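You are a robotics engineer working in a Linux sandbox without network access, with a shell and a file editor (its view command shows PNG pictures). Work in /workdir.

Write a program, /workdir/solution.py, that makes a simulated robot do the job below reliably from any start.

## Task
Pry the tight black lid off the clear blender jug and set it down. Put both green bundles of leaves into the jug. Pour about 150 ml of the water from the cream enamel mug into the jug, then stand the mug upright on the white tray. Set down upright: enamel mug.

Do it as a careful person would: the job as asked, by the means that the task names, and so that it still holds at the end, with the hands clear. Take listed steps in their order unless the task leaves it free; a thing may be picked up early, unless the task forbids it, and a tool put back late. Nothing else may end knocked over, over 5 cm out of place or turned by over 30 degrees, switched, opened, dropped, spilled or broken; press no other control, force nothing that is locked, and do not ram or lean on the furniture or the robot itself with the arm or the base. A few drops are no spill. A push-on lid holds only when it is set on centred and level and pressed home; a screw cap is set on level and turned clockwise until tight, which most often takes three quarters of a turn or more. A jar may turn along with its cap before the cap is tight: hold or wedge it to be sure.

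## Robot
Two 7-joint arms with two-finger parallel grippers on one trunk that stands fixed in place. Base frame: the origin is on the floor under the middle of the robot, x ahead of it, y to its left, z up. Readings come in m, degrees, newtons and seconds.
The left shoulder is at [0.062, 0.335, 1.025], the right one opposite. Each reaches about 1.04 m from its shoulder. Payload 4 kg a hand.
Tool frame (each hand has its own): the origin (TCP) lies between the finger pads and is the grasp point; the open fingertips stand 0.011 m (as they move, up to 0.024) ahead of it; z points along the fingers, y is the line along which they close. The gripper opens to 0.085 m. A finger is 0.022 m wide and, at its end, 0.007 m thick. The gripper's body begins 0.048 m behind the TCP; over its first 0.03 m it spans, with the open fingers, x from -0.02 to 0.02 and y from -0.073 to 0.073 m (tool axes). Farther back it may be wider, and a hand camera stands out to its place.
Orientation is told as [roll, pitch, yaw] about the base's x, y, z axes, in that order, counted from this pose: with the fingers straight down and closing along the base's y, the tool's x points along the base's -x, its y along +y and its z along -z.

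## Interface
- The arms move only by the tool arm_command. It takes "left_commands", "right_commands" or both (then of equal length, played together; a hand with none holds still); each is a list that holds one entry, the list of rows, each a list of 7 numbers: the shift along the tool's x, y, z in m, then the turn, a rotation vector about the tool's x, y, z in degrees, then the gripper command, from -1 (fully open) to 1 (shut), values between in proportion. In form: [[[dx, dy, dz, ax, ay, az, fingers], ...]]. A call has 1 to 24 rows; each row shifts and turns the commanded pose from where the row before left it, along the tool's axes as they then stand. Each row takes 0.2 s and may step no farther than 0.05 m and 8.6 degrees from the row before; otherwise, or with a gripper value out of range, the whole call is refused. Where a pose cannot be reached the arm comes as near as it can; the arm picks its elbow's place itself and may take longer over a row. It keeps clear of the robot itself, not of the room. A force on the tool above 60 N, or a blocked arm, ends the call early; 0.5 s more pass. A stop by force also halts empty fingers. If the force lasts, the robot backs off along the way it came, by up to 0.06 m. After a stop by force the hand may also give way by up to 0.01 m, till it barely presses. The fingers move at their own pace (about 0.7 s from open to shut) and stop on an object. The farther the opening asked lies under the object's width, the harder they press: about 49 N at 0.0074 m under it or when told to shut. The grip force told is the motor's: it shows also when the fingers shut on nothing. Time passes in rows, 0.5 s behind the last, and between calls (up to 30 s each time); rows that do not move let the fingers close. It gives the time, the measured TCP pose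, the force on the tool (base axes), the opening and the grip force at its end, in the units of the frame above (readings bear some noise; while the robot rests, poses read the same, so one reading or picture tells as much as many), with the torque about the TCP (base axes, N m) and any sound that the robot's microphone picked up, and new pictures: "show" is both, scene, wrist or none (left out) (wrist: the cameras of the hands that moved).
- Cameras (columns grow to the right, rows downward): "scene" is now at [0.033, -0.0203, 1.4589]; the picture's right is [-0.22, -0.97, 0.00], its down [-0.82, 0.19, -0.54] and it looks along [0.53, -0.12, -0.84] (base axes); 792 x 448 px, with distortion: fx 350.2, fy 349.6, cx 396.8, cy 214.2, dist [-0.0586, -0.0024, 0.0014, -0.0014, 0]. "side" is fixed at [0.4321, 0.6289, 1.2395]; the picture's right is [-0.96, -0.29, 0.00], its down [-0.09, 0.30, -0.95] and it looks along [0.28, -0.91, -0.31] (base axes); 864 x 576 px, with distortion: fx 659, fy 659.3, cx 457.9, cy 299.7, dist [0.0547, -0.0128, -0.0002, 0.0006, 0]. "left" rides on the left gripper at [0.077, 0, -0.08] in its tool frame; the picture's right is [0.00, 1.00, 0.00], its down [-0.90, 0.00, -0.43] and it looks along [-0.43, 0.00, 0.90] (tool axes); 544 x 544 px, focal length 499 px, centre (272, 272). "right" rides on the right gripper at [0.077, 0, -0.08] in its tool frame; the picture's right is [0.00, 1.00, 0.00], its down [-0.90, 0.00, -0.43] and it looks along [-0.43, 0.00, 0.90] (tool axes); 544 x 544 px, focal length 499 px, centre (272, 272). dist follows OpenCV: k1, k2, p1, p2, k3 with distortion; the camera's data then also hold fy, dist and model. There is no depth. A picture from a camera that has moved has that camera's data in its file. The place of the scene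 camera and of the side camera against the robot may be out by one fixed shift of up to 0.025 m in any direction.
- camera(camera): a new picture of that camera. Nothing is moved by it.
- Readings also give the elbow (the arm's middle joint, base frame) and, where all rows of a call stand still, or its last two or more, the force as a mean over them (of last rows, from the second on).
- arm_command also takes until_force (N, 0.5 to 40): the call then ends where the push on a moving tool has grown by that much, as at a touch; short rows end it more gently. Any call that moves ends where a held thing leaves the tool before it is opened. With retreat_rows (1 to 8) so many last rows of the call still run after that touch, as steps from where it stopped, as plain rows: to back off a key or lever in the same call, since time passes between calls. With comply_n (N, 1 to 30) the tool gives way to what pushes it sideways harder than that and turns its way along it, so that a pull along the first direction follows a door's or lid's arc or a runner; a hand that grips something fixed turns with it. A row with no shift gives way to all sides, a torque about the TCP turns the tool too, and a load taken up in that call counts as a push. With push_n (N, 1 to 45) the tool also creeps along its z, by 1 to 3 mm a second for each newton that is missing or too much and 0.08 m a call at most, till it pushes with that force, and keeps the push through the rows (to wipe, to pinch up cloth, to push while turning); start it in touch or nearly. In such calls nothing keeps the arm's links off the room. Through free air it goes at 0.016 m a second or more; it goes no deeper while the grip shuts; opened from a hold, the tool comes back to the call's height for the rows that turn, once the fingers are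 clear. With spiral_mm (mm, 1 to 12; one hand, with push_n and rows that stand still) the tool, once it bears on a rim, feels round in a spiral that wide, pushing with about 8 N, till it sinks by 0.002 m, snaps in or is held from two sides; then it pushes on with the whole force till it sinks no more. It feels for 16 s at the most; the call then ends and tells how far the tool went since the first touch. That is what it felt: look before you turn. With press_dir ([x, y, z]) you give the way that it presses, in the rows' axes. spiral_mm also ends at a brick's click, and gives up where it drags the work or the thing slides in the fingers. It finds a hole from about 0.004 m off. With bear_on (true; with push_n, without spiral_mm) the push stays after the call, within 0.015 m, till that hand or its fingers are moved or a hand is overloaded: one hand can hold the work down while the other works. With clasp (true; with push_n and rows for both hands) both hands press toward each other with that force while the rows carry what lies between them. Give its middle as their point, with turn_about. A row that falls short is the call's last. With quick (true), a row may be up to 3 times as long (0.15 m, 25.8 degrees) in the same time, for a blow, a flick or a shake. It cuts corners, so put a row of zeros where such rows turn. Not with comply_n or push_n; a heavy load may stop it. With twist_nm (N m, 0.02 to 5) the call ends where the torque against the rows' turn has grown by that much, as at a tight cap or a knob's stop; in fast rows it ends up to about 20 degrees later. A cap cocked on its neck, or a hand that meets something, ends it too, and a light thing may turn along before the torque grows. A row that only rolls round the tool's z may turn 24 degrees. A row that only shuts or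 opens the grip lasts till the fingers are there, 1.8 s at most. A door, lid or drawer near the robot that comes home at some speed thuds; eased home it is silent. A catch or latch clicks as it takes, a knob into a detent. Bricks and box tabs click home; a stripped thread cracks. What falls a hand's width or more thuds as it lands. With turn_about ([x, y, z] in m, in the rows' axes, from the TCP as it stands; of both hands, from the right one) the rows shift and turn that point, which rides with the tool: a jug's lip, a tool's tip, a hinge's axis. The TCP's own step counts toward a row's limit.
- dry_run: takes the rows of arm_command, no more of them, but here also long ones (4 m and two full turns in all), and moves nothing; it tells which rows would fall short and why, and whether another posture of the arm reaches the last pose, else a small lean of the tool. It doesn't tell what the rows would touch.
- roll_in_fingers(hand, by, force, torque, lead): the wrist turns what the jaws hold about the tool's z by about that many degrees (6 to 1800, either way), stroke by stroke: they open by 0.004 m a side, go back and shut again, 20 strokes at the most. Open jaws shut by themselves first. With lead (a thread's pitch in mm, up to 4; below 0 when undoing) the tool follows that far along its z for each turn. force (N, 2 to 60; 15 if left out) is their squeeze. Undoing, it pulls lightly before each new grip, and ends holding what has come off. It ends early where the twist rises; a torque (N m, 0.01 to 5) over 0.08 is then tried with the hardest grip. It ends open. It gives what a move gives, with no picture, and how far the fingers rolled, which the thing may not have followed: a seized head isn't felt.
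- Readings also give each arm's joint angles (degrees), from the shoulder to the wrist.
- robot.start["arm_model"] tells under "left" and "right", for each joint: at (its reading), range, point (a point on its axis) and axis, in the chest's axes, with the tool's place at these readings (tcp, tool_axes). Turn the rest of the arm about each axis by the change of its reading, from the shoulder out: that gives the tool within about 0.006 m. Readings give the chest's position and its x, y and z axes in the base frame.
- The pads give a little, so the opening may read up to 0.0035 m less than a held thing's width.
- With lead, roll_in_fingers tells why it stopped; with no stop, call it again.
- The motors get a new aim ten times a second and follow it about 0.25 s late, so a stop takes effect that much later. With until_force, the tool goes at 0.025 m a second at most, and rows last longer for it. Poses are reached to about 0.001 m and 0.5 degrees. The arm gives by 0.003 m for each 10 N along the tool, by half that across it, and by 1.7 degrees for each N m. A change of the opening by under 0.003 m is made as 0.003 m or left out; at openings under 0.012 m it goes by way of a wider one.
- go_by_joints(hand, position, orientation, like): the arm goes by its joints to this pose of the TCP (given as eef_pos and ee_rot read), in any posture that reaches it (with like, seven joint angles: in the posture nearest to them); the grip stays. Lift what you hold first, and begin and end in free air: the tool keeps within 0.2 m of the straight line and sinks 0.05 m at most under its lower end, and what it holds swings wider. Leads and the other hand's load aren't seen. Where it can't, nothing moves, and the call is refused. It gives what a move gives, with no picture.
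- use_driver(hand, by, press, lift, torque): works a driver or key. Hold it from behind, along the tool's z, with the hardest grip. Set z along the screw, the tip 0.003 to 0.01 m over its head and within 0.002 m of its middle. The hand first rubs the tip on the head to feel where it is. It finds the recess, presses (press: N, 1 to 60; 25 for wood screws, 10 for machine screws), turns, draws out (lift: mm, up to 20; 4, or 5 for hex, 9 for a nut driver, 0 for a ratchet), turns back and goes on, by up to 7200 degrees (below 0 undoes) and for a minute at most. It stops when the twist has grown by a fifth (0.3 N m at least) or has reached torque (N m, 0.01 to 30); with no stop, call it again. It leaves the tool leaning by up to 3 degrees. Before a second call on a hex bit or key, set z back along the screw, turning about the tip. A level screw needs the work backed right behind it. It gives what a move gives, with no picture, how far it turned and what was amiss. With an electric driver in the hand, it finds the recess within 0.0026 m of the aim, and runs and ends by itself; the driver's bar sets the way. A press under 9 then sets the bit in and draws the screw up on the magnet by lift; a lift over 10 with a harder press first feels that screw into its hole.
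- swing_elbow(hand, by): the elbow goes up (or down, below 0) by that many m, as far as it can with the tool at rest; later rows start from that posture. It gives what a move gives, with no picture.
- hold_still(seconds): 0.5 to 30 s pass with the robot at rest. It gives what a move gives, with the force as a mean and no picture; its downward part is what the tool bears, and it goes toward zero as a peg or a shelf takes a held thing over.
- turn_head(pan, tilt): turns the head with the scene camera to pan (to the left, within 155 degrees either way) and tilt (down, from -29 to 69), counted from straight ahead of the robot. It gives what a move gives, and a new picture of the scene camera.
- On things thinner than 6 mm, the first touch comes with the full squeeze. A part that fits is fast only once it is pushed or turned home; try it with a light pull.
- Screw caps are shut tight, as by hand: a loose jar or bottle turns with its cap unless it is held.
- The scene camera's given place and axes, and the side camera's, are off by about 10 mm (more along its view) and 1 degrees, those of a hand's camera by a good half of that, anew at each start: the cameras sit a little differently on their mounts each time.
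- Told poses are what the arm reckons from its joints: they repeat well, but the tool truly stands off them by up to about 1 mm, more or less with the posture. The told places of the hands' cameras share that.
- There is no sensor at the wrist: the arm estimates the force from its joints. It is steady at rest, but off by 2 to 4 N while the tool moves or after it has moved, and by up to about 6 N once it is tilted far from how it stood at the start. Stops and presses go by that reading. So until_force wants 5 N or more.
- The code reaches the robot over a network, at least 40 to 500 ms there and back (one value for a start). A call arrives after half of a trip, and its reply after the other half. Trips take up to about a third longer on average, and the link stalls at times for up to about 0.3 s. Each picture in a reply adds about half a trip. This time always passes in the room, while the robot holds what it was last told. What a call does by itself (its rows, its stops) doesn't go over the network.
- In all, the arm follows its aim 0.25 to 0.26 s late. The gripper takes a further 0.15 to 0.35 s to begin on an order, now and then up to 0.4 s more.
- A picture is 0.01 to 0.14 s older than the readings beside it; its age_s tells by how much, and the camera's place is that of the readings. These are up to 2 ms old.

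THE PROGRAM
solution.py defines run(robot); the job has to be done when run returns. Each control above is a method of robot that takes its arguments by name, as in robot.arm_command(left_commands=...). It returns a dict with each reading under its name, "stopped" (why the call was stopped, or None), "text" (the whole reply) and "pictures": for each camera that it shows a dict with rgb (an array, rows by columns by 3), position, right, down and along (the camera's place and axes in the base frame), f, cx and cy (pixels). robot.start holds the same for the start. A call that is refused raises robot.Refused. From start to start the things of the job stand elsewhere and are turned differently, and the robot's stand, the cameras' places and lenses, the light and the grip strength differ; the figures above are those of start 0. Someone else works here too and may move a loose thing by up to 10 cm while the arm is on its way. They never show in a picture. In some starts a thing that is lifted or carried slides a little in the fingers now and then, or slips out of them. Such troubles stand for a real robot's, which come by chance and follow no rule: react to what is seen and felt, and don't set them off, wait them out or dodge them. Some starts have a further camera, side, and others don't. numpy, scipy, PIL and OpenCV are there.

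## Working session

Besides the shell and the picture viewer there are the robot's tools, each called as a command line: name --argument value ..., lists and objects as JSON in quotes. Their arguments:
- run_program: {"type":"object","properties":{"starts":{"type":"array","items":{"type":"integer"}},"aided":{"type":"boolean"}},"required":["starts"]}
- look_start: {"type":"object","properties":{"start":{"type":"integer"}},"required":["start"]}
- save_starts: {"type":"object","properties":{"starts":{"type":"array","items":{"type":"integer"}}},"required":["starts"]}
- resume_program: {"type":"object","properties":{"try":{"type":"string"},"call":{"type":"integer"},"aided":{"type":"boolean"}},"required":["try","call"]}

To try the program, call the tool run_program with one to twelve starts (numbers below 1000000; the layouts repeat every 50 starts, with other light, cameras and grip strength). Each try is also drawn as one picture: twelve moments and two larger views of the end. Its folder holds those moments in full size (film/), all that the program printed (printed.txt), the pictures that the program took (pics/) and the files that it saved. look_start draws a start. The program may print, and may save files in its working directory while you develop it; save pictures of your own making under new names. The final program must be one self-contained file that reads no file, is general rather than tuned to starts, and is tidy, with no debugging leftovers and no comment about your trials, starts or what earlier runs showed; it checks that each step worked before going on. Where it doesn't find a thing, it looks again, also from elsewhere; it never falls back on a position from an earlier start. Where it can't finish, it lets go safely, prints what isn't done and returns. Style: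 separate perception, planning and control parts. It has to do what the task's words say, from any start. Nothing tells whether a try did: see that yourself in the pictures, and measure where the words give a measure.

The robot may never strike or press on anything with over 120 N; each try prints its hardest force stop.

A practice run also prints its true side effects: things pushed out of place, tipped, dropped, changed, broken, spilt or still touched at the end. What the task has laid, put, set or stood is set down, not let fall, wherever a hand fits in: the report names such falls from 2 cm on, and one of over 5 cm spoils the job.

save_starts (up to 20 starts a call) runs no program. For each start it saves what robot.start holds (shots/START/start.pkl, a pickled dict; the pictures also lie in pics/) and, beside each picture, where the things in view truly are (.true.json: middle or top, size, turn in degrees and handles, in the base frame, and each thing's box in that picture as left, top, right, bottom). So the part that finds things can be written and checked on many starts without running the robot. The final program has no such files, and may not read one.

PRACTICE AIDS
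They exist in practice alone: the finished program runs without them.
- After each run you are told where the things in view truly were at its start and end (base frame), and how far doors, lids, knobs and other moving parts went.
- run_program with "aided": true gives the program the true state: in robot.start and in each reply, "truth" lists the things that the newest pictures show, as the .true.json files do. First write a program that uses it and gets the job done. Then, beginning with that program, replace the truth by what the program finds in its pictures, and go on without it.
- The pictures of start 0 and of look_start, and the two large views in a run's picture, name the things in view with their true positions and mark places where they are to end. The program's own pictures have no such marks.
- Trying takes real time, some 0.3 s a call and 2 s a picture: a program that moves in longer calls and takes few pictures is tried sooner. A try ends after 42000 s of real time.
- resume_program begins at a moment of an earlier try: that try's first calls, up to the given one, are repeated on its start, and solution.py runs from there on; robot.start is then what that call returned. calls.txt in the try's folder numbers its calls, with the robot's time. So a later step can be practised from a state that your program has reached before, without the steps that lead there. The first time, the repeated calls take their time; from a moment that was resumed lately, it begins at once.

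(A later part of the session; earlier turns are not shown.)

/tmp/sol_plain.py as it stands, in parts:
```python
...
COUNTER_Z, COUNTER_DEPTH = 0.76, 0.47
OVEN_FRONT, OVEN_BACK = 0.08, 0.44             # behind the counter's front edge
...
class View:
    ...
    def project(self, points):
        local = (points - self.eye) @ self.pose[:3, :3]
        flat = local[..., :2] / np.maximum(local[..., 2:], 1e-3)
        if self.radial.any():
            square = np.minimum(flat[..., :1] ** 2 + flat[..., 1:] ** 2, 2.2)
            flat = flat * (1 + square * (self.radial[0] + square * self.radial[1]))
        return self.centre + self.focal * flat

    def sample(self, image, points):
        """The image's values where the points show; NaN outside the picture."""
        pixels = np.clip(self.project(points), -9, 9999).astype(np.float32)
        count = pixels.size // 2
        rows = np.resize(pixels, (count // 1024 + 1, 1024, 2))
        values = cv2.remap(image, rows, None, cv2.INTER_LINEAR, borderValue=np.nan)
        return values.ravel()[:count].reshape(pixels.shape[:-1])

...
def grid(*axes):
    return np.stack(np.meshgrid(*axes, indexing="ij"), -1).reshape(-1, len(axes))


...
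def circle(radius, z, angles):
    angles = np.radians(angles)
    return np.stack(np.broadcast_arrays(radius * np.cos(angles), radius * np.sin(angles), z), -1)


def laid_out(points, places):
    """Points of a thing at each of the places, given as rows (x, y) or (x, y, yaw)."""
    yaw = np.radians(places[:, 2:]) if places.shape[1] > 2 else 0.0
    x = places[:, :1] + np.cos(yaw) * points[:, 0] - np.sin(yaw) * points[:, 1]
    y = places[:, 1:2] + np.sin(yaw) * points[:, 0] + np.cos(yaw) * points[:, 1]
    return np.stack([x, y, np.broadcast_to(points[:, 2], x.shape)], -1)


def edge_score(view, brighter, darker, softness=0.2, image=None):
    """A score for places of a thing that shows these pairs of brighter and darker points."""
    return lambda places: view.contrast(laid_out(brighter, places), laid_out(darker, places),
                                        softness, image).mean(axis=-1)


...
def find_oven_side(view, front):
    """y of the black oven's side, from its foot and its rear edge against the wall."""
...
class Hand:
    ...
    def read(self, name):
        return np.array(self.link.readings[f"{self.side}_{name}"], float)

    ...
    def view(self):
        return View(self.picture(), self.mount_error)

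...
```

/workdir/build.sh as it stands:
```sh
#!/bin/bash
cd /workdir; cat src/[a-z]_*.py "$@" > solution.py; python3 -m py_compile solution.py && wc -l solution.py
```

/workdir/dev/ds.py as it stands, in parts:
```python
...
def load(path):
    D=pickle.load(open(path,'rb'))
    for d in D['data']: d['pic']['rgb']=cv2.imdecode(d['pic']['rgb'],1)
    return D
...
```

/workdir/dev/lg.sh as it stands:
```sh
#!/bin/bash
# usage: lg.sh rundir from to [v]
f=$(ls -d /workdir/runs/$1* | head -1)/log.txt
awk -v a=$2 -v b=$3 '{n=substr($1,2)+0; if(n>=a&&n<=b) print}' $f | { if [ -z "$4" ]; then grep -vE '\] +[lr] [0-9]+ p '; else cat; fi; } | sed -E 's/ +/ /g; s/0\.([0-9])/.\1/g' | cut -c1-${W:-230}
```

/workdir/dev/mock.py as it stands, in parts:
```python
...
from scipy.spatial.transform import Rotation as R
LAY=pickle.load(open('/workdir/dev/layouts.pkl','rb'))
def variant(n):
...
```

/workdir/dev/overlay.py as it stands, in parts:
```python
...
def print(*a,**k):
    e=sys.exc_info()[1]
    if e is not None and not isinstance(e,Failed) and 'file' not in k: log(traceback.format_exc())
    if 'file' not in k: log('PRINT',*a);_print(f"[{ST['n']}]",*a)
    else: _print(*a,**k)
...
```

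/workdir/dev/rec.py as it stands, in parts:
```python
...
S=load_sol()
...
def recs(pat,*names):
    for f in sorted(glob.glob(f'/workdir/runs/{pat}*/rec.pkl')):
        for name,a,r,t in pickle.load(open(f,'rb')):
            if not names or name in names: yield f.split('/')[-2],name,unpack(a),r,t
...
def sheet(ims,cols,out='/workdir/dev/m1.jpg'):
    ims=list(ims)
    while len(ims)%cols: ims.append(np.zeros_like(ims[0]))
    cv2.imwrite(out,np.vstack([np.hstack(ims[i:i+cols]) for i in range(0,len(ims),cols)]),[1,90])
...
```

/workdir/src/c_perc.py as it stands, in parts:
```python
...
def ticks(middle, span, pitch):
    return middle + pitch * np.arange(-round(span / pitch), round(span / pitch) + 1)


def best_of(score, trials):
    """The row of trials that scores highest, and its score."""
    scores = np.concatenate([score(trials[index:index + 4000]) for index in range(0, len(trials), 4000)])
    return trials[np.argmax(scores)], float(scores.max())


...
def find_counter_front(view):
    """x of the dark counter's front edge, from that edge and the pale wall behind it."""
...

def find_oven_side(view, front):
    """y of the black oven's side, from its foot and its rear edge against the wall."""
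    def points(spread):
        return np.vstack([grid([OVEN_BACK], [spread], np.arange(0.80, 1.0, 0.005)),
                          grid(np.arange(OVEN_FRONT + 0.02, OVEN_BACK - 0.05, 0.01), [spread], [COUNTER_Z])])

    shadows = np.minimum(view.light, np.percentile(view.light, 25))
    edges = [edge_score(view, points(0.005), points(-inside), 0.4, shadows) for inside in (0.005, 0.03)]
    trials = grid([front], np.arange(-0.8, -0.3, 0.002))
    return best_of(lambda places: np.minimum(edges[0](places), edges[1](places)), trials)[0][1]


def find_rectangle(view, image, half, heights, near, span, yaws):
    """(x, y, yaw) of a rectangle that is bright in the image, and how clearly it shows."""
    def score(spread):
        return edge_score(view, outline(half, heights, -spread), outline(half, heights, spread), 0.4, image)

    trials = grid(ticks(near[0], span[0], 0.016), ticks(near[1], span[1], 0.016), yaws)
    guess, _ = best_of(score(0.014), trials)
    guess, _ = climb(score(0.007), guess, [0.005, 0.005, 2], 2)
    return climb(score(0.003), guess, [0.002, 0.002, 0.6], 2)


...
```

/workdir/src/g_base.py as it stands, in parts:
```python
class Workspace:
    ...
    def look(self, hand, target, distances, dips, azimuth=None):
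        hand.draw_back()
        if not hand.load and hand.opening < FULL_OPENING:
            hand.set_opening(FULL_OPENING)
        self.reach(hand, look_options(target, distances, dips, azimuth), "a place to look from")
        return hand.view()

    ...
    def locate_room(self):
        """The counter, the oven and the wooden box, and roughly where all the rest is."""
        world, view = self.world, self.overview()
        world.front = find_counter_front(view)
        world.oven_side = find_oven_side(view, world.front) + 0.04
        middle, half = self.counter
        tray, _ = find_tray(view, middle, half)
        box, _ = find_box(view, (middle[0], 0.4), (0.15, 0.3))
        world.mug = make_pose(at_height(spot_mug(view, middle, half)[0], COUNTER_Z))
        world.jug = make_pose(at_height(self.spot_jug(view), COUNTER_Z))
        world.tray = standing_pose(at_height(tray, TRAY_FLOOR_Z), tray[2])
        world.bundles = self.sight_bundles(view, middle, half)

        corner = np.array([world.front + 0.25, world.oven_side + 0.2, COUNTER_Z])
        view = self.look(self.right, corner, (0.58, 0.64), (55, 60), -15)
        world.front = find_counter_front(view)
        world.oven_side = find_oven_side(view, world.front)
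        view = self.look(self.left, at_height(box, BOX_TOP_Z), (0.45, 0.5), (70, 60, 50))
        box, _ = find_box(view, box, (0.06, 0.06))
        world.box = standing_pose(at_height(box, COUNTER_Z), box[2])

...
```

run_program --starts '[0,2,15,18,6,21]' --aided true

```text
start 0: the program ran to its end; ended at 536 s after 231 calls; force stops 0; side effects: none; picture: runs/029_start0/film.png
truly, at the start (base frame, m): blender jug middle [0.616, -0.455, 0.853], turned -33.0 degrees; pandan bundle middle [0.804, 0.024, 0.787], turned -176.0 degrees; pandan bundle middle [0.806, -0.036, 0.783], turned -168.0 degrees; enamel cup middle [0.596, 0.069, 0.805], turned 178.0 degrees; draining tray top [0.814, -0.113, 0.764], turned -176.0 degrees; blender lid middle [0.596, -0.442, 0.963], turned -33.0 degrees; pandan tea box middle [0.655, -0.615, 1.197], turned 0.0 degrees
truly, at the end (base frame, m): blender jug middle [0.615, -0.454, 0.853], turned -33.0 degrees; pandan bundle middle [0.572, -0.446, 0.857], turned 177.0 degrees; pandan bundle middle [0.611, -0.452, 0.848], turned -112.0 degrees; enamel cup middle [0.816, -0.069, 0.809], turned 160.0 degrees; draining tray top [0.814, -0.113, 0.764], turned -176.0 degrees; oven heat dial middle [0.585, -1.078, 1.03], turned to 0.0 degrees (shut 0.0, open 270.0); oven door middle [0.608, -0.796, 0.981], turned to 0.0 degrees (shut 0.0, open 88.0); oven timer middle [0.585, -1.078, 0.9], turned to 0.0 degrees (shut 0.0, open 270.0)
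truly, parts that move: blender rotor turns from 0 (shut) to 360 (open) degrees: -0 at the start, -0.1 to 8.3 on the way, 8.3 at the end; oven door turns from 0 (shut) to 88 (open) degrees: 0 at the start, 0 to 0 on the way, 0 at the end; oven heat dial turns from 0 (shut) to 270 (open) degrees: 0 at the start, 0 to 0 on the way, 0 at the end; oven timer turns from 0 (shut) to 270 (open) degrees: 0 at the start, 0 to 0 on the way, 0 at the end; waffle maker lid turns from 0 (shut) to 95 (open) degrees: -0 at the start, -0 to -0 on the way, -0 at the end; waffle maker socket switch turns from -7 (shut) to 7 (open) degrees: -7 at the start, -7 to -7 on the way, -7 at the end; oven socket switch turns from -7 (shut) to 7 (open) degrees: 7 at the start, 7 to 7 on the way, 7 at the end; sideboard top drawer slides from 0 (shut) to 280 (open) mm: 0 at the start, 0 to 0 on the way, 0 at the end
[159] pour_water: the fingers did not close on the mug
[194] Poured about 142 ml.
[231] All done.

start 2: the program ran to its end; ended at 544 s after 218 calls; force stops 0; side effects: blender jug was pushed out of place; picture: runs/029_start2/film.png
truly, at the start (base frame, m): blender jug middle [0.857, -0.468, 0.853], turned 91.0 degrees; pandan bundle middle [0.732, 0.008, 0.787], turned -163.0 degrees; pandan bundle middle [0.747, -0.05, 0.783], turned -155.0 degrees; enamel cup middle [0.684, 0.152, 0.805], turned 0.0 degrees; draining tray top [0.772, -0.123, 0.764], turned -163.0 degrees
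truly, at the end (base frame, m): blender jug middle [0.638, -0.298, 0.853], turned 113.0 degrees; pandan bundle middle [0.626, -0.322, 0.909], turned 56.0 degrees; pandan bundle middle [0.651, -0.315, 0.842], turned 84.0 degrees; enamel cup middle [0.684, 0.152, 0.805], turned 0.0 degrees; draining tray top [0.772, -0.123, 0.764], turned -163.0 degrees; oven heat dial middle [0.635, -1.078, 1.03], turned to 0.0 degrees (shut 0.0, open 270.0); oven door middle [0.658, -0.796, 0.981], turned to 0.0 degrees (shut 0.0, open 88.0)
truly, parts that move: oven door turns from 0 (shut) to 88 (open) degrees: 0 at the start, 0 to 0 on the way, 0 at the end; oven heat dial turns from 0 (shut) to 270 (open) degrees: 0 at the start, 0 to 0 on the way, 0 at the end; waffle maker socket switch turns from -7 (shut) to 7 (open) degrees: -7 at the start, -7 to -7 on the way, -7 at the end; oven socket switch turns from -7 (shut) to 7 (open) degrees: 7 at the start, 7 to 7 on the way, 7 at the end; waffle maker lid turns from 0 (shut) to 95 (open) degrees: -0 at the start, -0 to -0 on the way, -0 at the end; blender rotor turns from 0 (shut) to 360 (open) degrees: 0 at the start, 0 to 6.5 on the way, 6.5 at the end; sideboard top drawer slides from 0 (shut) to 280 (open) mm: 0 at the start, 0 to 0 on the way, 0 at the end; sideboard middle drawer slides from 0 (shut) to 280 (open) mm: 0 at the start, 0 to 0 on the way, 0 at the end
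[48] pry_lid: it slipped out of the fingers
[169] pour_water: there is no place to work on the jug
[177] pour_water: there is no place to work on the jug
[186] pour_water: there is no place to work on the jug
[193] pour_water: there is no place to work on the jug
[199] return_jug: the right arm has no way to the jug
[204] return_jug: the right arm has no way to the jug
[209] return_jug: the right arm has no way to the jug
[214] return_jug: the right arm has no way to the jug
[218] Not done: pour the water; stand the mug on the tray; put the jug back in its place

start 15: the program ran to its end; ended at 566 s after 249 calls; force stops 0; side effects: spilled 5 ml or g; something was spilt; picture: runs/029_start15/film.png
truly, at the start (base frame, m): blender jug middle [0.692, -0.298, 0.853], turned -109.0 degrees; pandan bundle middle [0.615, -0.027, 0.787], turned -86.0 degrees; pandan bundle middle [0.675, -0.025, 0.783], turned -78.0 degrees; enamel cup middle [0.651, 0.241, 0.805], turned 73.0 degrees; draining tray top [0.752, -0.017, 0.764], turned -86.0 degrees; pandan tea box middle [0.655, -0.565, 1.197], turned 0.0 degrees; oven door middle [0.608, -0.746, 0.981], turned to 0.0 degrees (shut 0.0, open 88.0)
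truly, at the end (base frame, m): blender jug middle [0.7, -0.296, 0.853], turned -92.0 degrees; pandan bundle middle [0.676, -0.263, 0.912], turned 55.0 degrees; pandan bundle middle [0.707, -0.28, 0.847], turned 84.0 degrees; enamel cup middle [0.854, -0.011, 0.809], turned 10.0 degrees; draining tray top [0.752, -0.017, 0.764], turned -86.0 degrees; oven heat dial middle [0.585, -1.028, 1.03], turned to 0.0 degrees (shut 0.0, open 270.0); oven timer middle [0.585, -1.028, 0.9], turned to 0.0 degrees (shut 0.0, open 270.0); oven door middle [0.608, -0.746, 0.981], turned to 0.0 degrees (shut 0.0, open 88.0)
truly, parts that move: oven door turns from 0 (shut) to 88 (open) degrees: 0 at the start, 0 to 0 on the way, 0 at the end; oven heat dial turns from 0 (shut) to 270 (open) degrees: 0 at the start, 0 to 0 on the way, 0 at the end; oven timer turns from 0 (shut) to 270 (open) degrees: 0 at the start, 0 to 0 on the way, 0 at the end; blender rotor turns from 0 (shut) to 360 (open) degrees: -0 at the start, -2.5 to 1.1 on the way, -2.5 at the end; waffle maker socket switch turns from -7 (shut) to 7 (open) degrees: -7 at the start, -7 to -7 on the way, -7 at the end; oven socket switch turns from -7 (shut) to 7 (open) degrees: 7 at the start, 7 to 7 on the way, 7 at the end; sideboard top drawer slides from 0 (shut) to 280 (open) mm: 0 at the start, 0 to 0 on the way, 0 at the end; sideboard middle drawer slides from 0 (shut) to 280 (open) mm: 0 at the start, 0 to 0 on the way, 0 at the end
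[206] Poured about 145 ml.
[249] All done.

start 18: the program ran to its end; ended at 738 s after 335 calls; force stops 0; side effects: blender jug was pushed out of place; picture: runs/029_start18/film.png
truly, at the start (base frame, m): blender jug middle [0.747, -0.429, 0.853], turned -135.0 degrees; pandan bundle middle [0.625, -0.126, 0.787], turned -98.0 degrees; pandan bundle middle [0.684, -0.137, 0.783], turned -90.0 degrees; enamel cup middle [0.634, 0.2, 0.805], turned 0.0 degrees; draining tray top [0.761, -0.145, 0.764], turned -98.0 degrees; pandan tea box middle [0.655, -0.615, 1.197], turned 0.0 degrees
truly, at the end (base frame, m): blender jug middle [0.804, 0.081, 0.853], turned -178.0 degrees; pandan bundle middle [0.818, 0.085, 0.84], turned -40.0 degrees; pandan bundle middle [0.852, 0.085, 0.885], turned -79.0 degrees; enamel cup middle [0.85, -0.144, 0.809], turned -101.0 degrees; draining tray top [0.761, -0.145, 0.764], turned -98.0 degrees; oven heat dial middle [0.585, -1.078, 1.03], turned to 0.0 degrees (shut 0.0, open 270.0); oven door middle [0.608, -0.796, 0.981], turned to 0.0 degrees (shut 0.0, open 88.0); oven timer middle [0.585, -1.078, 0.9], turned to 0.0 degrees (shut 0.0, open 270.0)
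truly, parts that move: oven door turns from 0 (shut) to 88 (open) degrees: 0 at the start, 0 to 0 on the way, 0 at the end; oven timer turns from 0 (shut) to 270 (open) degrees: 0 at the start, 0 to 0 on the way, 0 at the end; oven heat dial turns from 0 (shut) to 270 (open) degrees: 0 at the start, 0 to 0 on the way, 0 at the end; blender rotor turns from 0 (shut) to 360 (open) degrees: -0 at the start, -0.6 to 0.7 on the way, -0.2 at the end; waffle maker socket switch turns from -7 (shut) to 7 (open) degrees: -7 at the start, -7 to -7 on the way, -7 at the end; oven socket switch turns from -7 (shut) to 7 (open) degrees: 7 at the start, 7 to 7 on the way, 7 at the end; waffle maker lid turns from 0 (shut) to 95 (open) degrees: -0 at the start, -0 to -0 on the way, -0 at the end; sideboard top drawer slides from 0 (shut) to 280 (open) mm: 0 at the start, 0 to 0 on the way, 0 at the end
[84] pry_lid: stopped in row 3 (right hand): the arm was blocked; the commanded pose is now the measured one
[120] pry_lid: stopped in row 2 (right hand): the arm was blocked; the commanded pose is now the measured one
[288] Poured about 144 ml.
[309] return_jug: the right arm has no way to the jug
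[314] return_jug: the right arm has no way to the jug
[319] return_jug: the right arm has no way to the jug
[324] return_jug: the right arm has no way to the jug
[328] Not done: put the jug back in its place

start 6: the program ran to its end; ended at 104 s after 52 calls; force stops 0; side effects: none; picture: runs/029_start6/film.png
truly, at the start (base frame, m): blender jug middle [0.668, -0.452, 0.853], turned 84.0 degrees; pandan bundle middle [0.614, -0.182, 0.787], turned -89.0 degrees; pandan bundle middle [0.674, -0.184, 0.783], turned -81.0 degrees; enamel cup middle [0.719, 0.087, 0.805], turned -108.0 degrees; draining tray top [0.751, -0.179, 0.764], turned -89.0 degrees; blender lid middle [0.666, -0.475, 0.963], turned 84.0 degrees; pandan tea box middle [0.705, -0.615, 1.197], turned 0.0 degrees
truly, at the end (base frame, m): blender jug middle [0.668, -0.452, 0.853], turned 84.0 degrees; pandan bundle middle [0.614, -0.182, 0.787], turned -89.0 degrees; pandan bundle middle [0.674, -0.184, 0.783], turned -81.0 degrees; enamel cup middle [0.719, 0.087, 0.805], turned -108.0 degrees; draining tray top [0.751, -0.179, 0.764], turned -89.0 degrees; oven door middle [0.658, -0.796, 0.981], turned to 0.0 degrees (shut 0.0, open 88.0)
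truly, parts that move: oven door turns from 0 (shut) to 88 (open) degrees: 0 at the start, 0 to 0 on the way, 0 at the end; oven heat dial turns from 0 (shut) to 270 (open) degrees: 0 at the start, 0 to 0 on the way, 0 at the end; blender rotor turns from 0 (shut) to 360 (open) degrees: -0 at the start, -0 to -0 on the way, -0 at the end; waffle maker lid turns from 0 (shut) to 95 (open) degrees: -0 at the start, -0 to -0 on the way, -0 at the end
[35] pry_lid: there is no place to work on the jug
[38] pry_lid: there is no place to work on the jug
[41] pry_lid: there is no place to work on the jug
[46] pry_lid: there is no place to work on the jug
[52] Not done: pry the lid off; set the lid down; put the first bundle in; put the second bundle in; pour the water; stand the mug on the tray

start 21: the program ran to its end; ended at 97 s after 50 calls; force stops 0; side effects: none; picture: runs/029_start21/film.png
truly, at the start (base frame, m): blender jug middle [0.623, -0.444, 0.853], turned -1.0 degrees; pandan bundle middle [0.812, -0.128, 0.787], turned 83.0 degrees; pandan bundle middle [0.753, -0.117, 0.783], turned 90.0 degrees; enamel cup middle [0.827, 0.185, 0.805], turned -1.0 degrees; draining tray top [0.676, -0.11, 0.764], turned 83.0 degrees; blender lid middle [0.599, -0.444, 0.963], turned -1.0 degrees; pandan tea box middle [0.655, -0.565, 1.197], turned 0.0 degrees
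truly, at the end (base frame, m): blender jug middle [0.623, -0.444, 0.853], turned -1.0 degrees; pandan bundle middle [0.812, -0.128, 0.787], turned 83.0 degrees; pandan bundle middle [0.753, -0.117, 0.783], turned 90.0 degrees; enamel cup middle [0.827, 0.185, 0.805], turned -1.0 degrees; draining tray top [0.676, -0.11, 0.764], turned 83.0 degrees; oven door middle [0.608, -0.746, 0.981], turned to 0.0 degrees (shut 0.0, open 88.0)
truly, parts that move: oven door turns from 0 (shut) to 88 (open) degrees: 0 at the start, 0 to 0 on the way, 0 at the end; blender rotor turns from 0 (shut) to 360 (open) degrees: 0 at the start, 0 to 0 on the way, 0 at the end; waffle maker lid turns from 0 (shut) to 95 (open) degrees: -0 at the start, -0 to -0 on the way, -0 at the end; waffle maker socket switch turns from -7 (shut) to 7 (open) degrees: -7 at the start, -7 to -7 on the way, -7 at the end; oven socket switch turns from -7 (shut) to 7 (open) degrees: 7 at the start, 7 to 7 on the way, 7 at the end
[36] pry_lid: there is no place to work on the jug
[39] pry_lid: there is no place to work on the jug
[42] pry_lid: there is no place to work on the jug
[47] pry_lid: there is no place to work on the jug
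[50] Not done: pry the lid off; set the lid down; put the first bundle in; put the second bundle in; pour the water; stand the mug on the tray
```

```bash
cd /workdir && W=170 bash dev/lg.sh 029_start6 0 36; W=170 bash dev/lg.sh 029_start21 18 37 | grep -v travel; cat dev/pm.py dev/resume.py
```

```text
[0 t=0] TRUTH blender jug [ .668 -.452 .853 84. 0. ] bundle [ .614 -.182 .787 -89. 17. ] bundle [ .674 -.184 .783 -81. 35. ] enamel cup [ .719 .087 .805 -108. 0. ] draini
[0 t=0] == survey
[2 t=10] travel [right, rest] -> plan c=.33 [P(.240,-.900,1.080 x@-72 z@-72/45)] q=[-73. 13. -0. 102. -2. 19. 2.] None cpu .0
[10 t=23] travel [left, rest] -> plan c=.39 [P(.240,.900,1.080 x@72 z@72/45)] q=[-73. 13. -0. 102. -2. 19. 2.] None cpu .0
[17 t=30] find_counter_front [view17] -> .534
[17 t=30] find_oven_side [view17, .534] -> -.534
[17 t=30] find_tray [view17, [.754, .056], [.21, .58]] -> [[ .7605 -.1645 1. ], .64]
[17 t=30] find_box [view17, [.754, .4], [.15, .3]] -> [[ .8265 .2995 -.4 ], .2937]
[17 t=30] spot_mug [view17, [.754, .056], [.21, .58]] -> [[.744 .116], .7043]
[17 t=30] find_lid [view17, [.754 .056 .945], [.21, .58]] -> [[ .6746 -.4607 .945 ], .5867]
[17 t=30] find_bundles [view17, [.754 .056 .781], [.21, .58]] -> [[ .619 -.166 -85. ], [ .693 -.18 -92. ]]
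[20 t=41] travel [right, a place to look from] -> plan c=.65 [P(.517,-.140,1.127 x@-30 z@-30/33)] q=[ 54. 15. 0. 100. 61. 72. -108.] None cpu .7
[21 t=41] find_counter_front [view21] -> .584
[21 t=41] find_oven_side [view21, .584] -> -.402
[22 t=45] travel [left, a place to look from] -> plan c=.12 [P(.668,.300,1.142 x@0 z@0/48)] q=[ 4. 13. -0. 88. 5. 38. -7.] None cpu .0
[23 t=45] find_box [view23, [ .8265 .2995 -.4 ], [.06, .06]] -> [[ .8155 .288 -.3 ], .4162]
[24 t=48] travel [left, a place to look from] -> plan c=.37 [P(.685,.132,1.063 x@-15 z@-15/64)] q=[18. 30. -0. 70. 2. 54. -4.] None cpu .0
[25 t=48] find_rim [view25, MUG, [.744 .116 .76 ]] -> [[.726 .0973 .76 ], .8524]
[25 t=48] find_handle [MUG, [[view25, [.726 .0973 .76 ]]]] -> [-108, .5421]
[26 t=50] travel [left, a place to look from] -> plan c=.07 [P(.655,-.059,1.152 x@-45 z@-45/54)] q=[ 29. 31. -0. 56. -11. 58. 19.] None cpu .0
[27 t=50] find_tray [view27, [ .7605 -.1645 .764 ], [.12, .12]] -> [[ .754 -.1885 1.4 ], .4758]
[30 t=58] travel [right, a place to look from] -> plan c=.49 [P(.591,-.173,1.038 x@0 z@0/64)] q=[ 22. 18. -0. 93. 13. 45. -29.] None cpu .7
[31 t=58] find_bundles [view31, [ .656 -.173 .785], [.2, .2]] -> [[ .676 -.181 -84. ], [ .616 -.181 -92. ]]
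[31 t=58] == pry_lid
[34 t=65] travel [right, a place to look from] -> plan c=.40 [P(.602,-.419,1.111 x@-30 z@-30/54)] q=[ 0. 11. 0. 94. 25. 46. -43.] None cpu .7
[35 t=65] find_lid [view35, [ .6746 -.4607 .945 ], [.12, .12]] -> [[ .6672 -.4751 .945 ], .4508]
[35 t=65] find_handle [JUG, [[view35, [ .6672 -.4751 .76 ]]]] -> [83, .3879]
[35 t=65] workable [P(.667,-.475,.760 x@83 z@0/-90)] -> False cpu .2
[35 t=65] PRINT pry_lid: there is no place to work on the jug
[35 t=65] == recover
[36 t=68] == pry_lid
[18 t=29] find_counter_front [view18] -> .496
[18 t=29] find_oven_side [view18, .496] -> -.522
[18 t=29] find_tray [view18, [.716, .068], [.21, .58]] -> [[ .6515 -.1155 -7.5 ], .5701]
[18 t=29] find_box [view18, [.716, .4], [.15, .3]] -> [[ .734 .328 -1.7 ], .2965]
[18 t=29] spot_mug [view18, [.716, .068], [.21, .58]] -> [[.796 .183], .7398]
[18 t=29] find_lid [view18, [.716 .068 .945], [.21, .58]] -> [[ .5834 -.4528 .945 ], .6103]
[18 t=29] find_bundles [view18, [.716 .068 .781], [.21, .58]] -> [[ .726 -.122 -83. ], [ .802 -.134 85. ]]
[22 t=40] find_counter_front [view22] -> .532
[22 t=40] find_oven_side [view22, .532] -> -.364
[24 t=44] find_box [view24, [ .734 .328 -1.7 ], [.06, .06]] -> [[.765 .34 .3 ], .4895]
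[26 t=46] find_rim [view26, MUG, [.796 .183 .76 ]] -> [[.8165 .1844 .76 ], .8581]
[26 t=46] find_handle [MUG, [[view26, [.8165 .1844 .76 ]]]] -> [-1, .7076]
[28 t=49] find_tray [view28, [ .6515 -.1155 .764 ], [.12, .12]] -> [[ .679 -.1145 -7.1 ], .5139]
[32 t=58] find_bundles [view32, [ .764 -.128 .785], [.2, .2]] -> [[ .753 -.119 -90. ], [ .812 -.128 80. ]]
[32 t=58] == pry_lid
[36 t=65] find_lid [view36, [ .5834 -.4528 .945 ], [.12, .12]] -> [[ .5988 -.4439 .945 ], .4435]
[36 t=65] find_handle [JUG, [[view36, [ .5988 -.4439 .76 ]]]] -> [0, .456]
[36 t=65] workable [P(.599,-.444,.760 x@0 z@0/-90)] -> False cpu .0
[36 t=65] PRINT pry_lid: there is no place to work on the jug
[36 t=65] == recover
[37 t=69] == pry_lid
# usage: pm.py RUN glob cols size [x0 y0 x1 y1] -> dev/m1.jpg
import sys,glob,cv2,numpy as np
d=glob.glob(f'/workdir/runs/{sys.argv[1]}*')[0]
fs=sorted(sum([glob.glob(f'{d}/pics/{g}.png') for g in sys.argv[2].split(',')],[]))
cols,size=int(sys.argv[3]),int(sys.argv[4]);ims=[]
for f in fs:
    im=cv2.imread(f)
    if len(sys.argv)>5:
        x0,y0,x1,y1=map(int,sys.argv[5:9]);im=im[y0:y1,x0:x1]
    im=cv2.resize(im,(size,int(size*(ims[0].shape[0]/size if ims else im.shape[0]/im.shape[1])+.5)),interpolation=cv2.INTER_AREA)
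    cv2.putText(im,f.split('/')[-1][:-4],(2,12),0,.45,(0,255,255),1);ims.append(im)
while len(ims)%cols: ims.append(np.zeros_like(ims[0]))
cv2.imwrite('/workdir/dev/m1.jpg',np.vstack([np.hstack(ims[i:i+cols]) for i in range(0,len(ims),cols)]),[1,90]);print(len(fs))
# usage: resume.py RUN call expfile  -> builds solution.py
import sys,glob,pickle,subprocess
d=glob.glob(f'/workdir/runs/{sys.argv[1]}*')[0];S=pickle.load(open(d+'/snap.pkl','rb'))
if len(sys.argv)<3: print([(n,k) for n,k,_ in S]);sys.exit()
n=int(sys.argv[2]);blob=[b for m,k,b in S if m==n][0]
open('/tmp/res.py','w').write(f'\nRESUME=({n},{blob!r})\n'+open(sys.argv[3]).read())
subprocess.run(['/workdir/build.sh','dev/overlay.py','/tmp/res.py']);print(d.split('/')[-1],n)
```

```bash
cd /workdir && cat > dev/oven.py <<'E'
import sys;sys.path.insert(0,'/workdir/dev')
from rec import *
LAY=pickle.load(open('/workdir/dev/layouts.pkl','rb'))
ims=[]
for pat in sys.argv[1].split(','):
  for run,name,a,r,t in recs(pat,'find_oven_side'):
    v,front=a;L=LAY[int(run.split('start')[1])%50]
    if v.rgb.shape[1]!=544: continue
    new=S.find_oven_side(v,front);new=new if np.isscalar(new) else new[0]
    print(run,v.n,'front %.3f/%.3f'%(front,L['front']),'side old %.3f new %.3f true %.3f'%(r if np.isscalar(r) else r[0],new,L['side']))
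    im=np.clip(v.raw*1.6,0,255).astype(np.uint8)[...,::-1].copy()
    for y,col in((new,(0,0,255)),(L['side'],(0,255,0))):
        P=np.vstack([S.grid([S.OVEN_BACK+front],[y],np.arange(.8,1,.02)),S.grid(front+np.arange(.1,.39,.03),[y],[.76])])
        for p in v.project(P): cv2.circle(im,tuple(map(int,p)),2,col,-1)
    cv2.putText(im,run[9:],(4,20),0,.7,(0,255,255),2);ims.append(cv2.resize(im,(375,375),interpolation=cv2.INTER_AREA))
sheet(ims[:16],4)
E
python3 dev/oven.py 029,028,025_start1,025_start24,025_start26,025_start3
```

```text
029_start0 22 front 0.532/0.525 side old -0.582 new -0.582 true -0.575
029_start15 21 front 0.522/0.525 side old -0.526 new -0.526 true -0.525
029_start18 22 front 0.536/0.525 side old -0.582 new -0.582 true -0.575
029_start2 22 front 0.582/0.575 side old -0.564 new -0.564 true -0.575
029_start21 22 front 0.532/0.525 side old -0.364 new -0.364 true -0.525
029_start6 21 front 0.584/0.575 side old -0.402 new -0.402 true -0.575
028_start0 22 front 0.534/0.525 side old -0.580 new -0.580 true -0.575
028_start14 20 front 0.586/0.575 side old -0.540 new -0.540 true -0.525
028_start4 21 front 0.528/0.525 side old -0.578 new -0.578 true -0.575
028_start8 20 front 0.576/0.575 side old -0.528 new -0.528 true -0.525
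025_start1 22 front 0.540/0.525 side old -0.488 new -0.488 true -0.475
025_start14 20 front 0.588/0.575 side old -0.540 new -0.540 true -0.525
025_start16 21 front 0.528/0.525 side old -0.578 new -0.578 true -0.575
025_start18 22 front 0.534/0.525 side old -0.580 new -0.580 true -0.575
025_start24 22 front 0.526/0.525 side old -0.474 new -0.474 true -0.475
025_start26 21 front 0.584/0.525 side old -0.576 new -0.576 true -0.525
025_start3 22 front 0.534/0.525 side old -0.526 new -0.526 true -0.525
```

View /workdir/dev/m1.jpg

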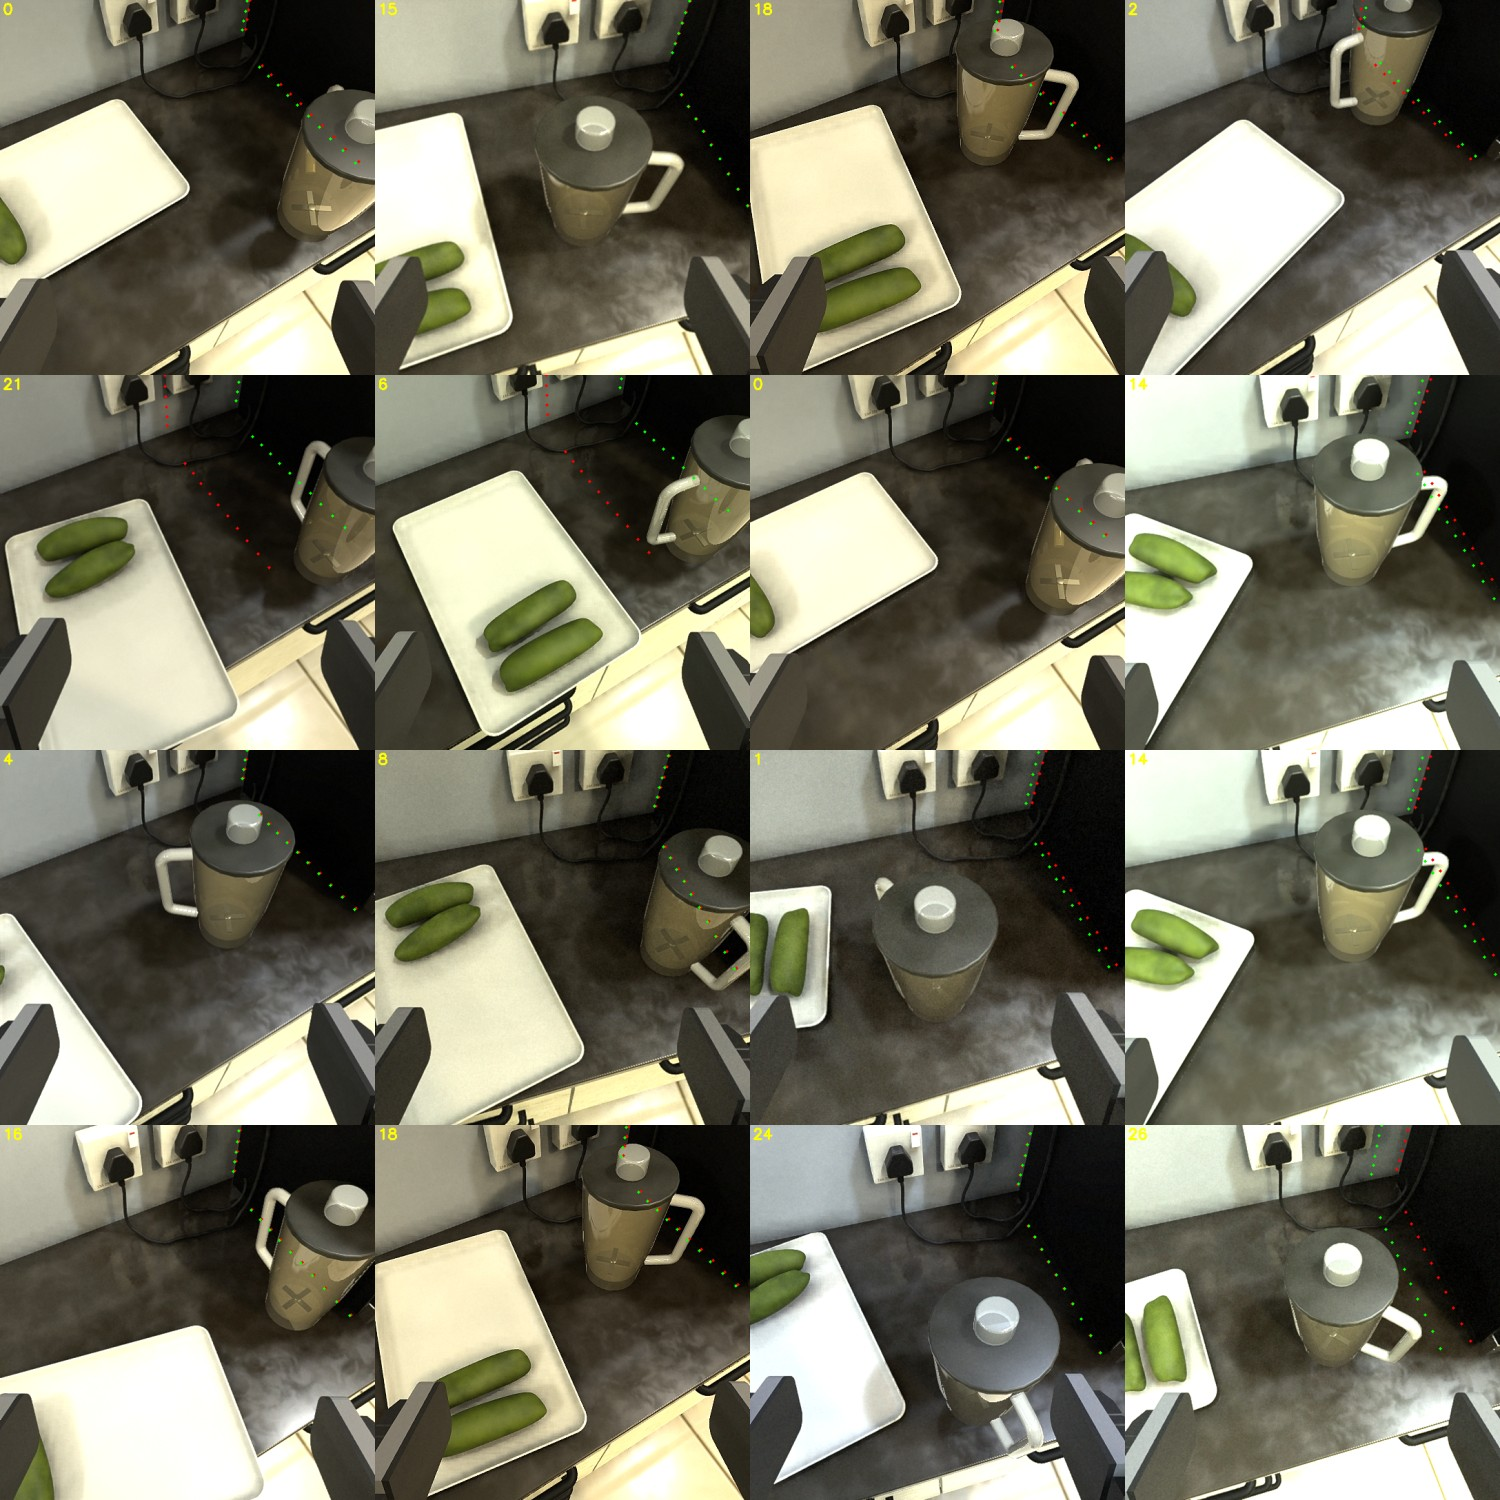

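```bash
cd /workdir && cat > dev/t1.py <<'E'
import sys;sys.path.insert(0,'/workdir/dev')
from rec import *
from sol_plain import *
LAY=pickle.load(open('/workdir/dev/layouts.pkl','rb'));LAY[26]['side']=-.575
def scores(view,front):
    def points(spread):
        return np.vstack([grid([OVEN_BACK], [spread], np.arange(0.80, 1.12, 0.005)),
                          grid(np.arange(OVEN_FRONT + 0.02, OVEN_BACK - 0.05, 0.01), [spread], [COUNTER_Z])])
    shadows = np.minimum(view.light, np.percentile(view.light, 25))
    trials = grid([front], np.arange(-0.8, -0.3, 0.002))
    edge=np.minimum(*[edge_score(view, points(0.005), points(-inside), 0.4, shadows)(trials) for inside in (0.005, 0.03)])
    panel=grid(OVEN_BACK-np.arange(0.01,0.15,0.015),[0],np.arange(0.78,1.12,0.015))
    black=np.percentile(view.light,2)
    val=view.sample(view.light,laid_out(panel,trials))
    dark=np.nanmean(np.exp(-np.maximum(val-black,0)/0.5),axis=1)
    return trials[:,1],edge,np.nan_to_num(dark)
for run,name,a,r,t in recs('02[3-9]','find_oven_side'):
    if run[:3] in('026','027','024'): continue
    v,front=a;L=LAY[int(run.split('start')[1])%50]
    y,e,d=scores(v,front);out=[]
    for s in(e,e*d):
        i=s.argmax();out.append('%+4.0f %.2f/%.2f'%(1000*(y[i]-L['side']),s[i],s[np.abs(y-y[i])>.04].max()))
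    print(run,'scene' if v.rgb.shape[1]!=544 else 'hand ',*out,'dark %.2f'%d[i],'front %+.0f'%(1000*(front-L['front'])),end='\n' if v.rgb.shape[1]==544 else ' | ')
E
python3 dev/t1.py
```

```text
025_start0 scene   -7 0.26/0.08   -7 0.22/0.03 dark 0.85 front -13 | 025_start0 hand    -7 0.12/0.06   -9 0.11/0.03 dark 0.89 front +7
025_start1 scene  -11 0.32/0.17  -11 0.22/0.05 dark 0.69 front +33 | 025_start1 hand   -13 0.22/0.11  -13 0.14/0.06 dark 0.63 front +15
025_start14 scene   +3 0.32/0.09   +3 0.22/0.04 dark 0.69 front +29 | 025_start14 hand   -15 0.26/0.07  -15 0.13/0.04 dark 0.51 front +13
025_start16 scene  -41 0.33/0.09  -41 0.23/0.03 dark 0.69 front +29 | 025_start16 hand    -3 0.13/0.10   -5 0.10/0.07 dark 0.74 front +3
025_start18 scene   +9 0.27/0.10   +9 0.18/0.03 dark 0.66 front -5 | 025_start18 hand    -5 0.12/0.09  -83 0.06/0.03 dark 0.67 front +9
025_start2 scene   +9 0.19/0.09  -23 0.11/0.03 dark 0.64 front -13 | 025_start2 hand   +37 0.06/0.06 -121 0.02/0.01 dark 0.55 front +7
025_start24 scene  -37 0.28/0.14  -35 0.20/0.05 dark 0.70 front +33 | 025_start24 hand    +1 0.25/0.09   -1 0.14/0.04 dark 0.59 front +1
025_start26 scene  -25 0.45/0.13  -25 0.35/0.03 dark 0.78 front +61 | 025_start26 hand    -1 0.23/0.08   -1 0.12/0.03 dark 0.52 front +59
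025_start3 scene  +19 0.32/0.11  +15 0.23/0.04 dark 0.72 front -11 | 025_start3 hand    -1 0.21/0.08   -1 0.13/0.04 dark 0.62 front +9
025_start4 scene   +7 0.40/0.13   +7 0.32/0.04 dark 0.80 front -9 | 025_start4 hand    -5 0.15/0.06   -5 0.10/0.03 dark 0.65 front +3
025_start6 scene  +39 0.34/0.08  +39 0.25/0.03 dark 0.74 front -41 | 025_start6 hand    -7 0.08/0.07   -7 0.08/0.03 dark 0.94 front +9
025_start8 scene   -9 0.31/0.07   -7 0.18/0.02 dark 0.59 front +15 | 025_start8 hand    -3 0.16/0.11   -3 0.12/0.07 dark 0.72 front +1
028_start0 scene   -7 0.26/0.08   -7 0.22/0.03 dark 0.84 front -13 | 028_start0 hand    -5 0.11/0.06   -5 0.09/0.03 dark 0.87 front +9
028_start14 scene   +3 0.33/0.10   +3 0.23/0.04 dark 0.69 front +29 | 028_start14 hand   -15 0.26/0.08  -15 0.13/0.04 dark 0.50 front +11
028_start4 scene   +7 0.40/0.13   +7 0.32/0.04 dark 0.80 front -9 | 028_start4 hand    -3 0.15/0.06   -3 0.09/0.02 dark 0.62 front +3
028_start8 scene   -9 0.31/0.08   -9 0.18/0.02 dark 0.58 front +15 | 028_start8 hand    -3 0.17/0.11   -3 0.12/0.08 dark 0.70 front +1
029_start0 scene   -5 0.24/0.09   -5 0.20/0.04 dark 0.83 front -13 | 029_start0 hand    -7 0.12/0.06   -7 0.11/0.03 dark 0.89 front +7
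029_start15 scene  +15 0.37/0.11  +15 0.27/0.04 dark 0.72 front +37 | 029_start15 hand    -1 0.21/0.09   -1 0.14/0.04 dark 0.65 front -3
029_start18 scene   +9 0.28/0.11   +9 0.18/0.03 dark 0.65 front -5 | 029_start18 hand    -7 0.10/0.08  -89 0.06/0.03 dark 0.71 front +11
029_start2 scene   +7 0.19/0.09  -21 0.11/0.04 dark 0.65 front -13 | 029_start2 hand   +11 0.06/0.06 -119 0.02/0.01 dark 0.55 front +7
029_start21 scene   -1 0.30/0.09   -1 0.24/0.04 dark 0.79 front -29 | 029_start21 hand  +161 0.08/0.08   -3 0.07/0.02 dark 0.87 front +7
029_start6 scene  +39 0.34/0.09  +39 0.25/0.03 dark 0.74 front -41 | 029_start6 hand  +173 0.07/0.06   -7 0.05/0.03 dark 0.91 front +9
```

```bash
cd /workdir && python3 - <<'E'
p='src/c_perc.py';s=open(p).read()
i=s.index('def find_oven_side');j=s.index('def find_rectangle')
s=s[:i]+'''def find_oven_side(view, front, near, span):
    """y of the black oven's side, from its foot and its rear edge against the wall."""
    def points(spread):
        return np.vstack([grid([OVEN_BACK], [spread], np.arange(0.80, 1.12, 0.005)),
                          grid(np.arange(OVEN_FRONT + 0.02, OVEN_BACK - 0.05, 0.01), [spread], [COUNTER_Z])])

    shadows = np.minimum(view.light, np.percentile(view.light, 2) + 1.0)
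    edges = [edge_score(view, points(0.005), points(-inside), 0.4, shadows) for inside in (0.005, 0.03)]
    trials = grid([front], ticks(near, span, 0.002))
    return best_of(lambda places: np.minimum(edges[0](places), edges[1](places)), trials)[0][1]


'''+s[j:]
open(p,'w').write(s)
p='src/g_base.py';s=open(p).read()
s=s.replace('''        world.oven_side = find_oven_side(view, world.front) + 0.04
''','''        oven_side = find_oven_side(view, world.front, -0.55, 0.25)
        world.oven_side = oven_side + 0.05
''')
s=s.replace('''        view = self.look(self.right, corner, (0.58, 0.64), (55, 60), -15)
        world.front = find_counter_front(view)
        world.oven_side = find_oven_side(view, world.front)
''','''        world.front = find_counter_front(self.look(self.right, corner, (0.58, 0.64), (55, 60), -15))
        rear_edge = np.array([world.front + OVEN_BACK, oven_side, 0.96])
        view = self.look(self.right, rear_edge, (0.6, 0.66), (25, 30), -25)
        world.oven_side = find_oven_side(view, world.front, oven_side, 0.08)
''')
open(p,'w').write(s)
E
cat > dev/t1.py <<'E'
import sys;sys.path.insert(0,'/workdir/dev')
from rec import *
LAY=pickle.load(open('/workdir/dev/layouts.pkl','rb'));LAY[26]['side']=-.575
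for run,name,a,r,t in recs('02[3-9]','find_oven_side'):
    if run[:3] in('026','027','024'): continue
    v,front=a[:2];L=LAY[int(run.split('start')[1])%50]
    sc=v.rgb.shape[1]!=544
    y=S.find_oven_side(v,front,*((-.55,.25) if sc else (y,.08)))
    print(run[9:] if sc else '','%+4.0f'%(1000*(y-L['side'])),end='' if sc else ' | ')
E
python3 dev/t1.py; W=230 bash dev/lg.sh 029_start2 34 60 v
```

```text
0   -7   -9 | 1  -13  -13 | 14   +3  -15 | 16  -41   -3 | 18   +9   -5 | 2   +7   +7 | 24  -37   -1 | 26  -25   -3 | 3  +13   -1 | 4   +7   -5 | 6  +39   -7 | 8   -9   -3 | 0   -7   -5 | 14   +3  -15 | 4   +7   -3 | 8   -9   -3 | 0   -5   -7 | 15  +13   -1 | 18   +9   -7 | 2   +7   -5 | 21   -3   -3 | 6  +39   -7 | [35 t=66] travel [right, a place to look from] -> plan c=.31 [P(.660,-.493,1.059 x@0 z@0/28)] q=[-27. 19. -0. 114. 64. -26. -48.] None cpu .7
[36 t=66] find_handle [JUG, [[view32, [ .8574 -.4926 .76 ]], [view36, [ .8574 -.4926 .76 ]]]] -> [90, 1.147]
[36 t=66] workable [P(.857,-.493,.760 x@90 z@0/-90)] -> False cpu .0
[36 t=66] workable [P(.645,-.321,.760 x@110 z@0/-90)] -> True cpu 1.5
[36 t=66] == carry_jug
[38 t=74] travel [left, rest] -> plan c=.19 [P(.240,.900,1.080 x@72 z@72/45)] q=[-73. 13. -0. 103. -2. 19. 2.] None cpu .0
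[39 t=75] r 1 p [ .6597 -.493 1.0592] F [.0, -.1, 2.0] open .0620 gap .062 .1 
[42 t=83] travel [right, the jug] -> plan c=1.18 [P(.820,-.455,1.038 x@-45 z@-45/50), P(.852,-.487,.985 x@-45 z@-45/50), P(.852,-.487,1.045 x@-45 z@-45/50), P(.744,-.402,1.045 x@-35 z@-35/50), P(.638,-.318,1.045 x@-25 z@-25/50), P
[43 t=83] find_lid [view43, [ .8574 -.4926 .945 ], [.03, .03]] -> [[ .8569 -.4926 .945 ], .5313]
[44 t=84] r 1 p [ .82 -.4547 1.0382] F [1.7, -1.5, 1.3] open .0620 gap .062 .1 
[45 t=85] r 1 p [ .82 -.4547 1.0383] F [1.6, -1.4, 1.3] open .0620 gap .062 .1 
[46 t=88] r 14 p [ .851 -.4872 .9851] F [.0, -.6, -.2] open .0620 gap .062 .1 
[47 t=90] r 1 p [ .8511 -.4867 .9852] F [.4, -.3, .3] open .0270 gap .0381 37.2 
[48 t=91] TRUTH blender jug [ .857 -.476 .853 91. 0. ] blender lid [ .858 -.499 .963 91. 0. ]
[48 t=91] r 8 p [ .851 -.4869 1.0294] F [.2, .2, 1.6] open .0270 gap .0273 .1 stopped in row 6 (right hand): the held thing left the tool; the commanded pose is now the measured one 
[48 t=91] PRINT pry_lid: it slipped out of the fingers
[48 t=91] == recover
[50 t=94] r 1 p [ .8509 -.4869 1.0292] F [.2, .1, 1.0] open .0493 gap .0493 .1 
[51 t=96] r 6 p [ .8189 -.4548 1.0835] F [-.2, -.2, -.9] open .0493 gap .0493 .2 
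[51 t=96] == pry_lid
[52 t=97] r 1 p [ .819 -.4548 1.083 ] F [.4, -.3, -.7] open .0850 gap .0851 .1 
[53 t=100] travel [right, a place to look from] -> plan c=.41 [P(.806,-.479,1.083 x@-15 z@-15/64)] q=[-11. 48. -0. 32. 2. 73. -5.] None cpu .0
[54 t=100] find_lid [view54, [ .857 -.4926 .945 ], [.12, .12]] -> [[ .8576 -.4989 .945 ], .5807]
[54 t=100] find_handle [JUG, [[view54, [ .8576 -.4989 .76 ]]]] -> [91, .4523]
[54 t=100] workable [P(.858,-.499,.760 x@91 z@0/-90)] -> False cpu .0
[54 t=100] workable [P(.645,-.321,.760 x@111 z@0/-90)] -> True cpu 1.5
[54 t=100] == carry_jug
[55 t=103] r 1 p [ .8056 -.4786 1.0832] F [.7, -1.6, 1.5] open .0620 gap .062 .0 
[56 t=105] travel [right, the jug] -> plan c=1.29 [P(.824,-.480,1.047 x@-30 z@-30/62), P(.853,-.496,.986 x@-30 z@-30/62), P(.853,-.496,1.010 x@-30 z@-30/62), P(.746,-.408,1.010 x@-20 z@-20/62), P(.639,-.320,1.010 x@-10 z@-10/62), 
[57 t=105] find_lid [view57, [ .8576 -.4989 .945 ], [.03, .03]] -> [[ .8578 -.4993 .945 ], .599]
[58 t=106] r 1 p [ .8247 -.4792 1.0477] F [.5, .1, 1.1] open .0620 gap .062 .0 
[59 t=107] r 1 p [ .8245 -.4802 1.0479] F [.4, .2, 1.4] open .0620 gap .062 .1 
[60 t=111] r 14 p [ .8523 -.4969 .9855] F [.4, .2, 1.5] open .0620 gap .062 .1 
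```

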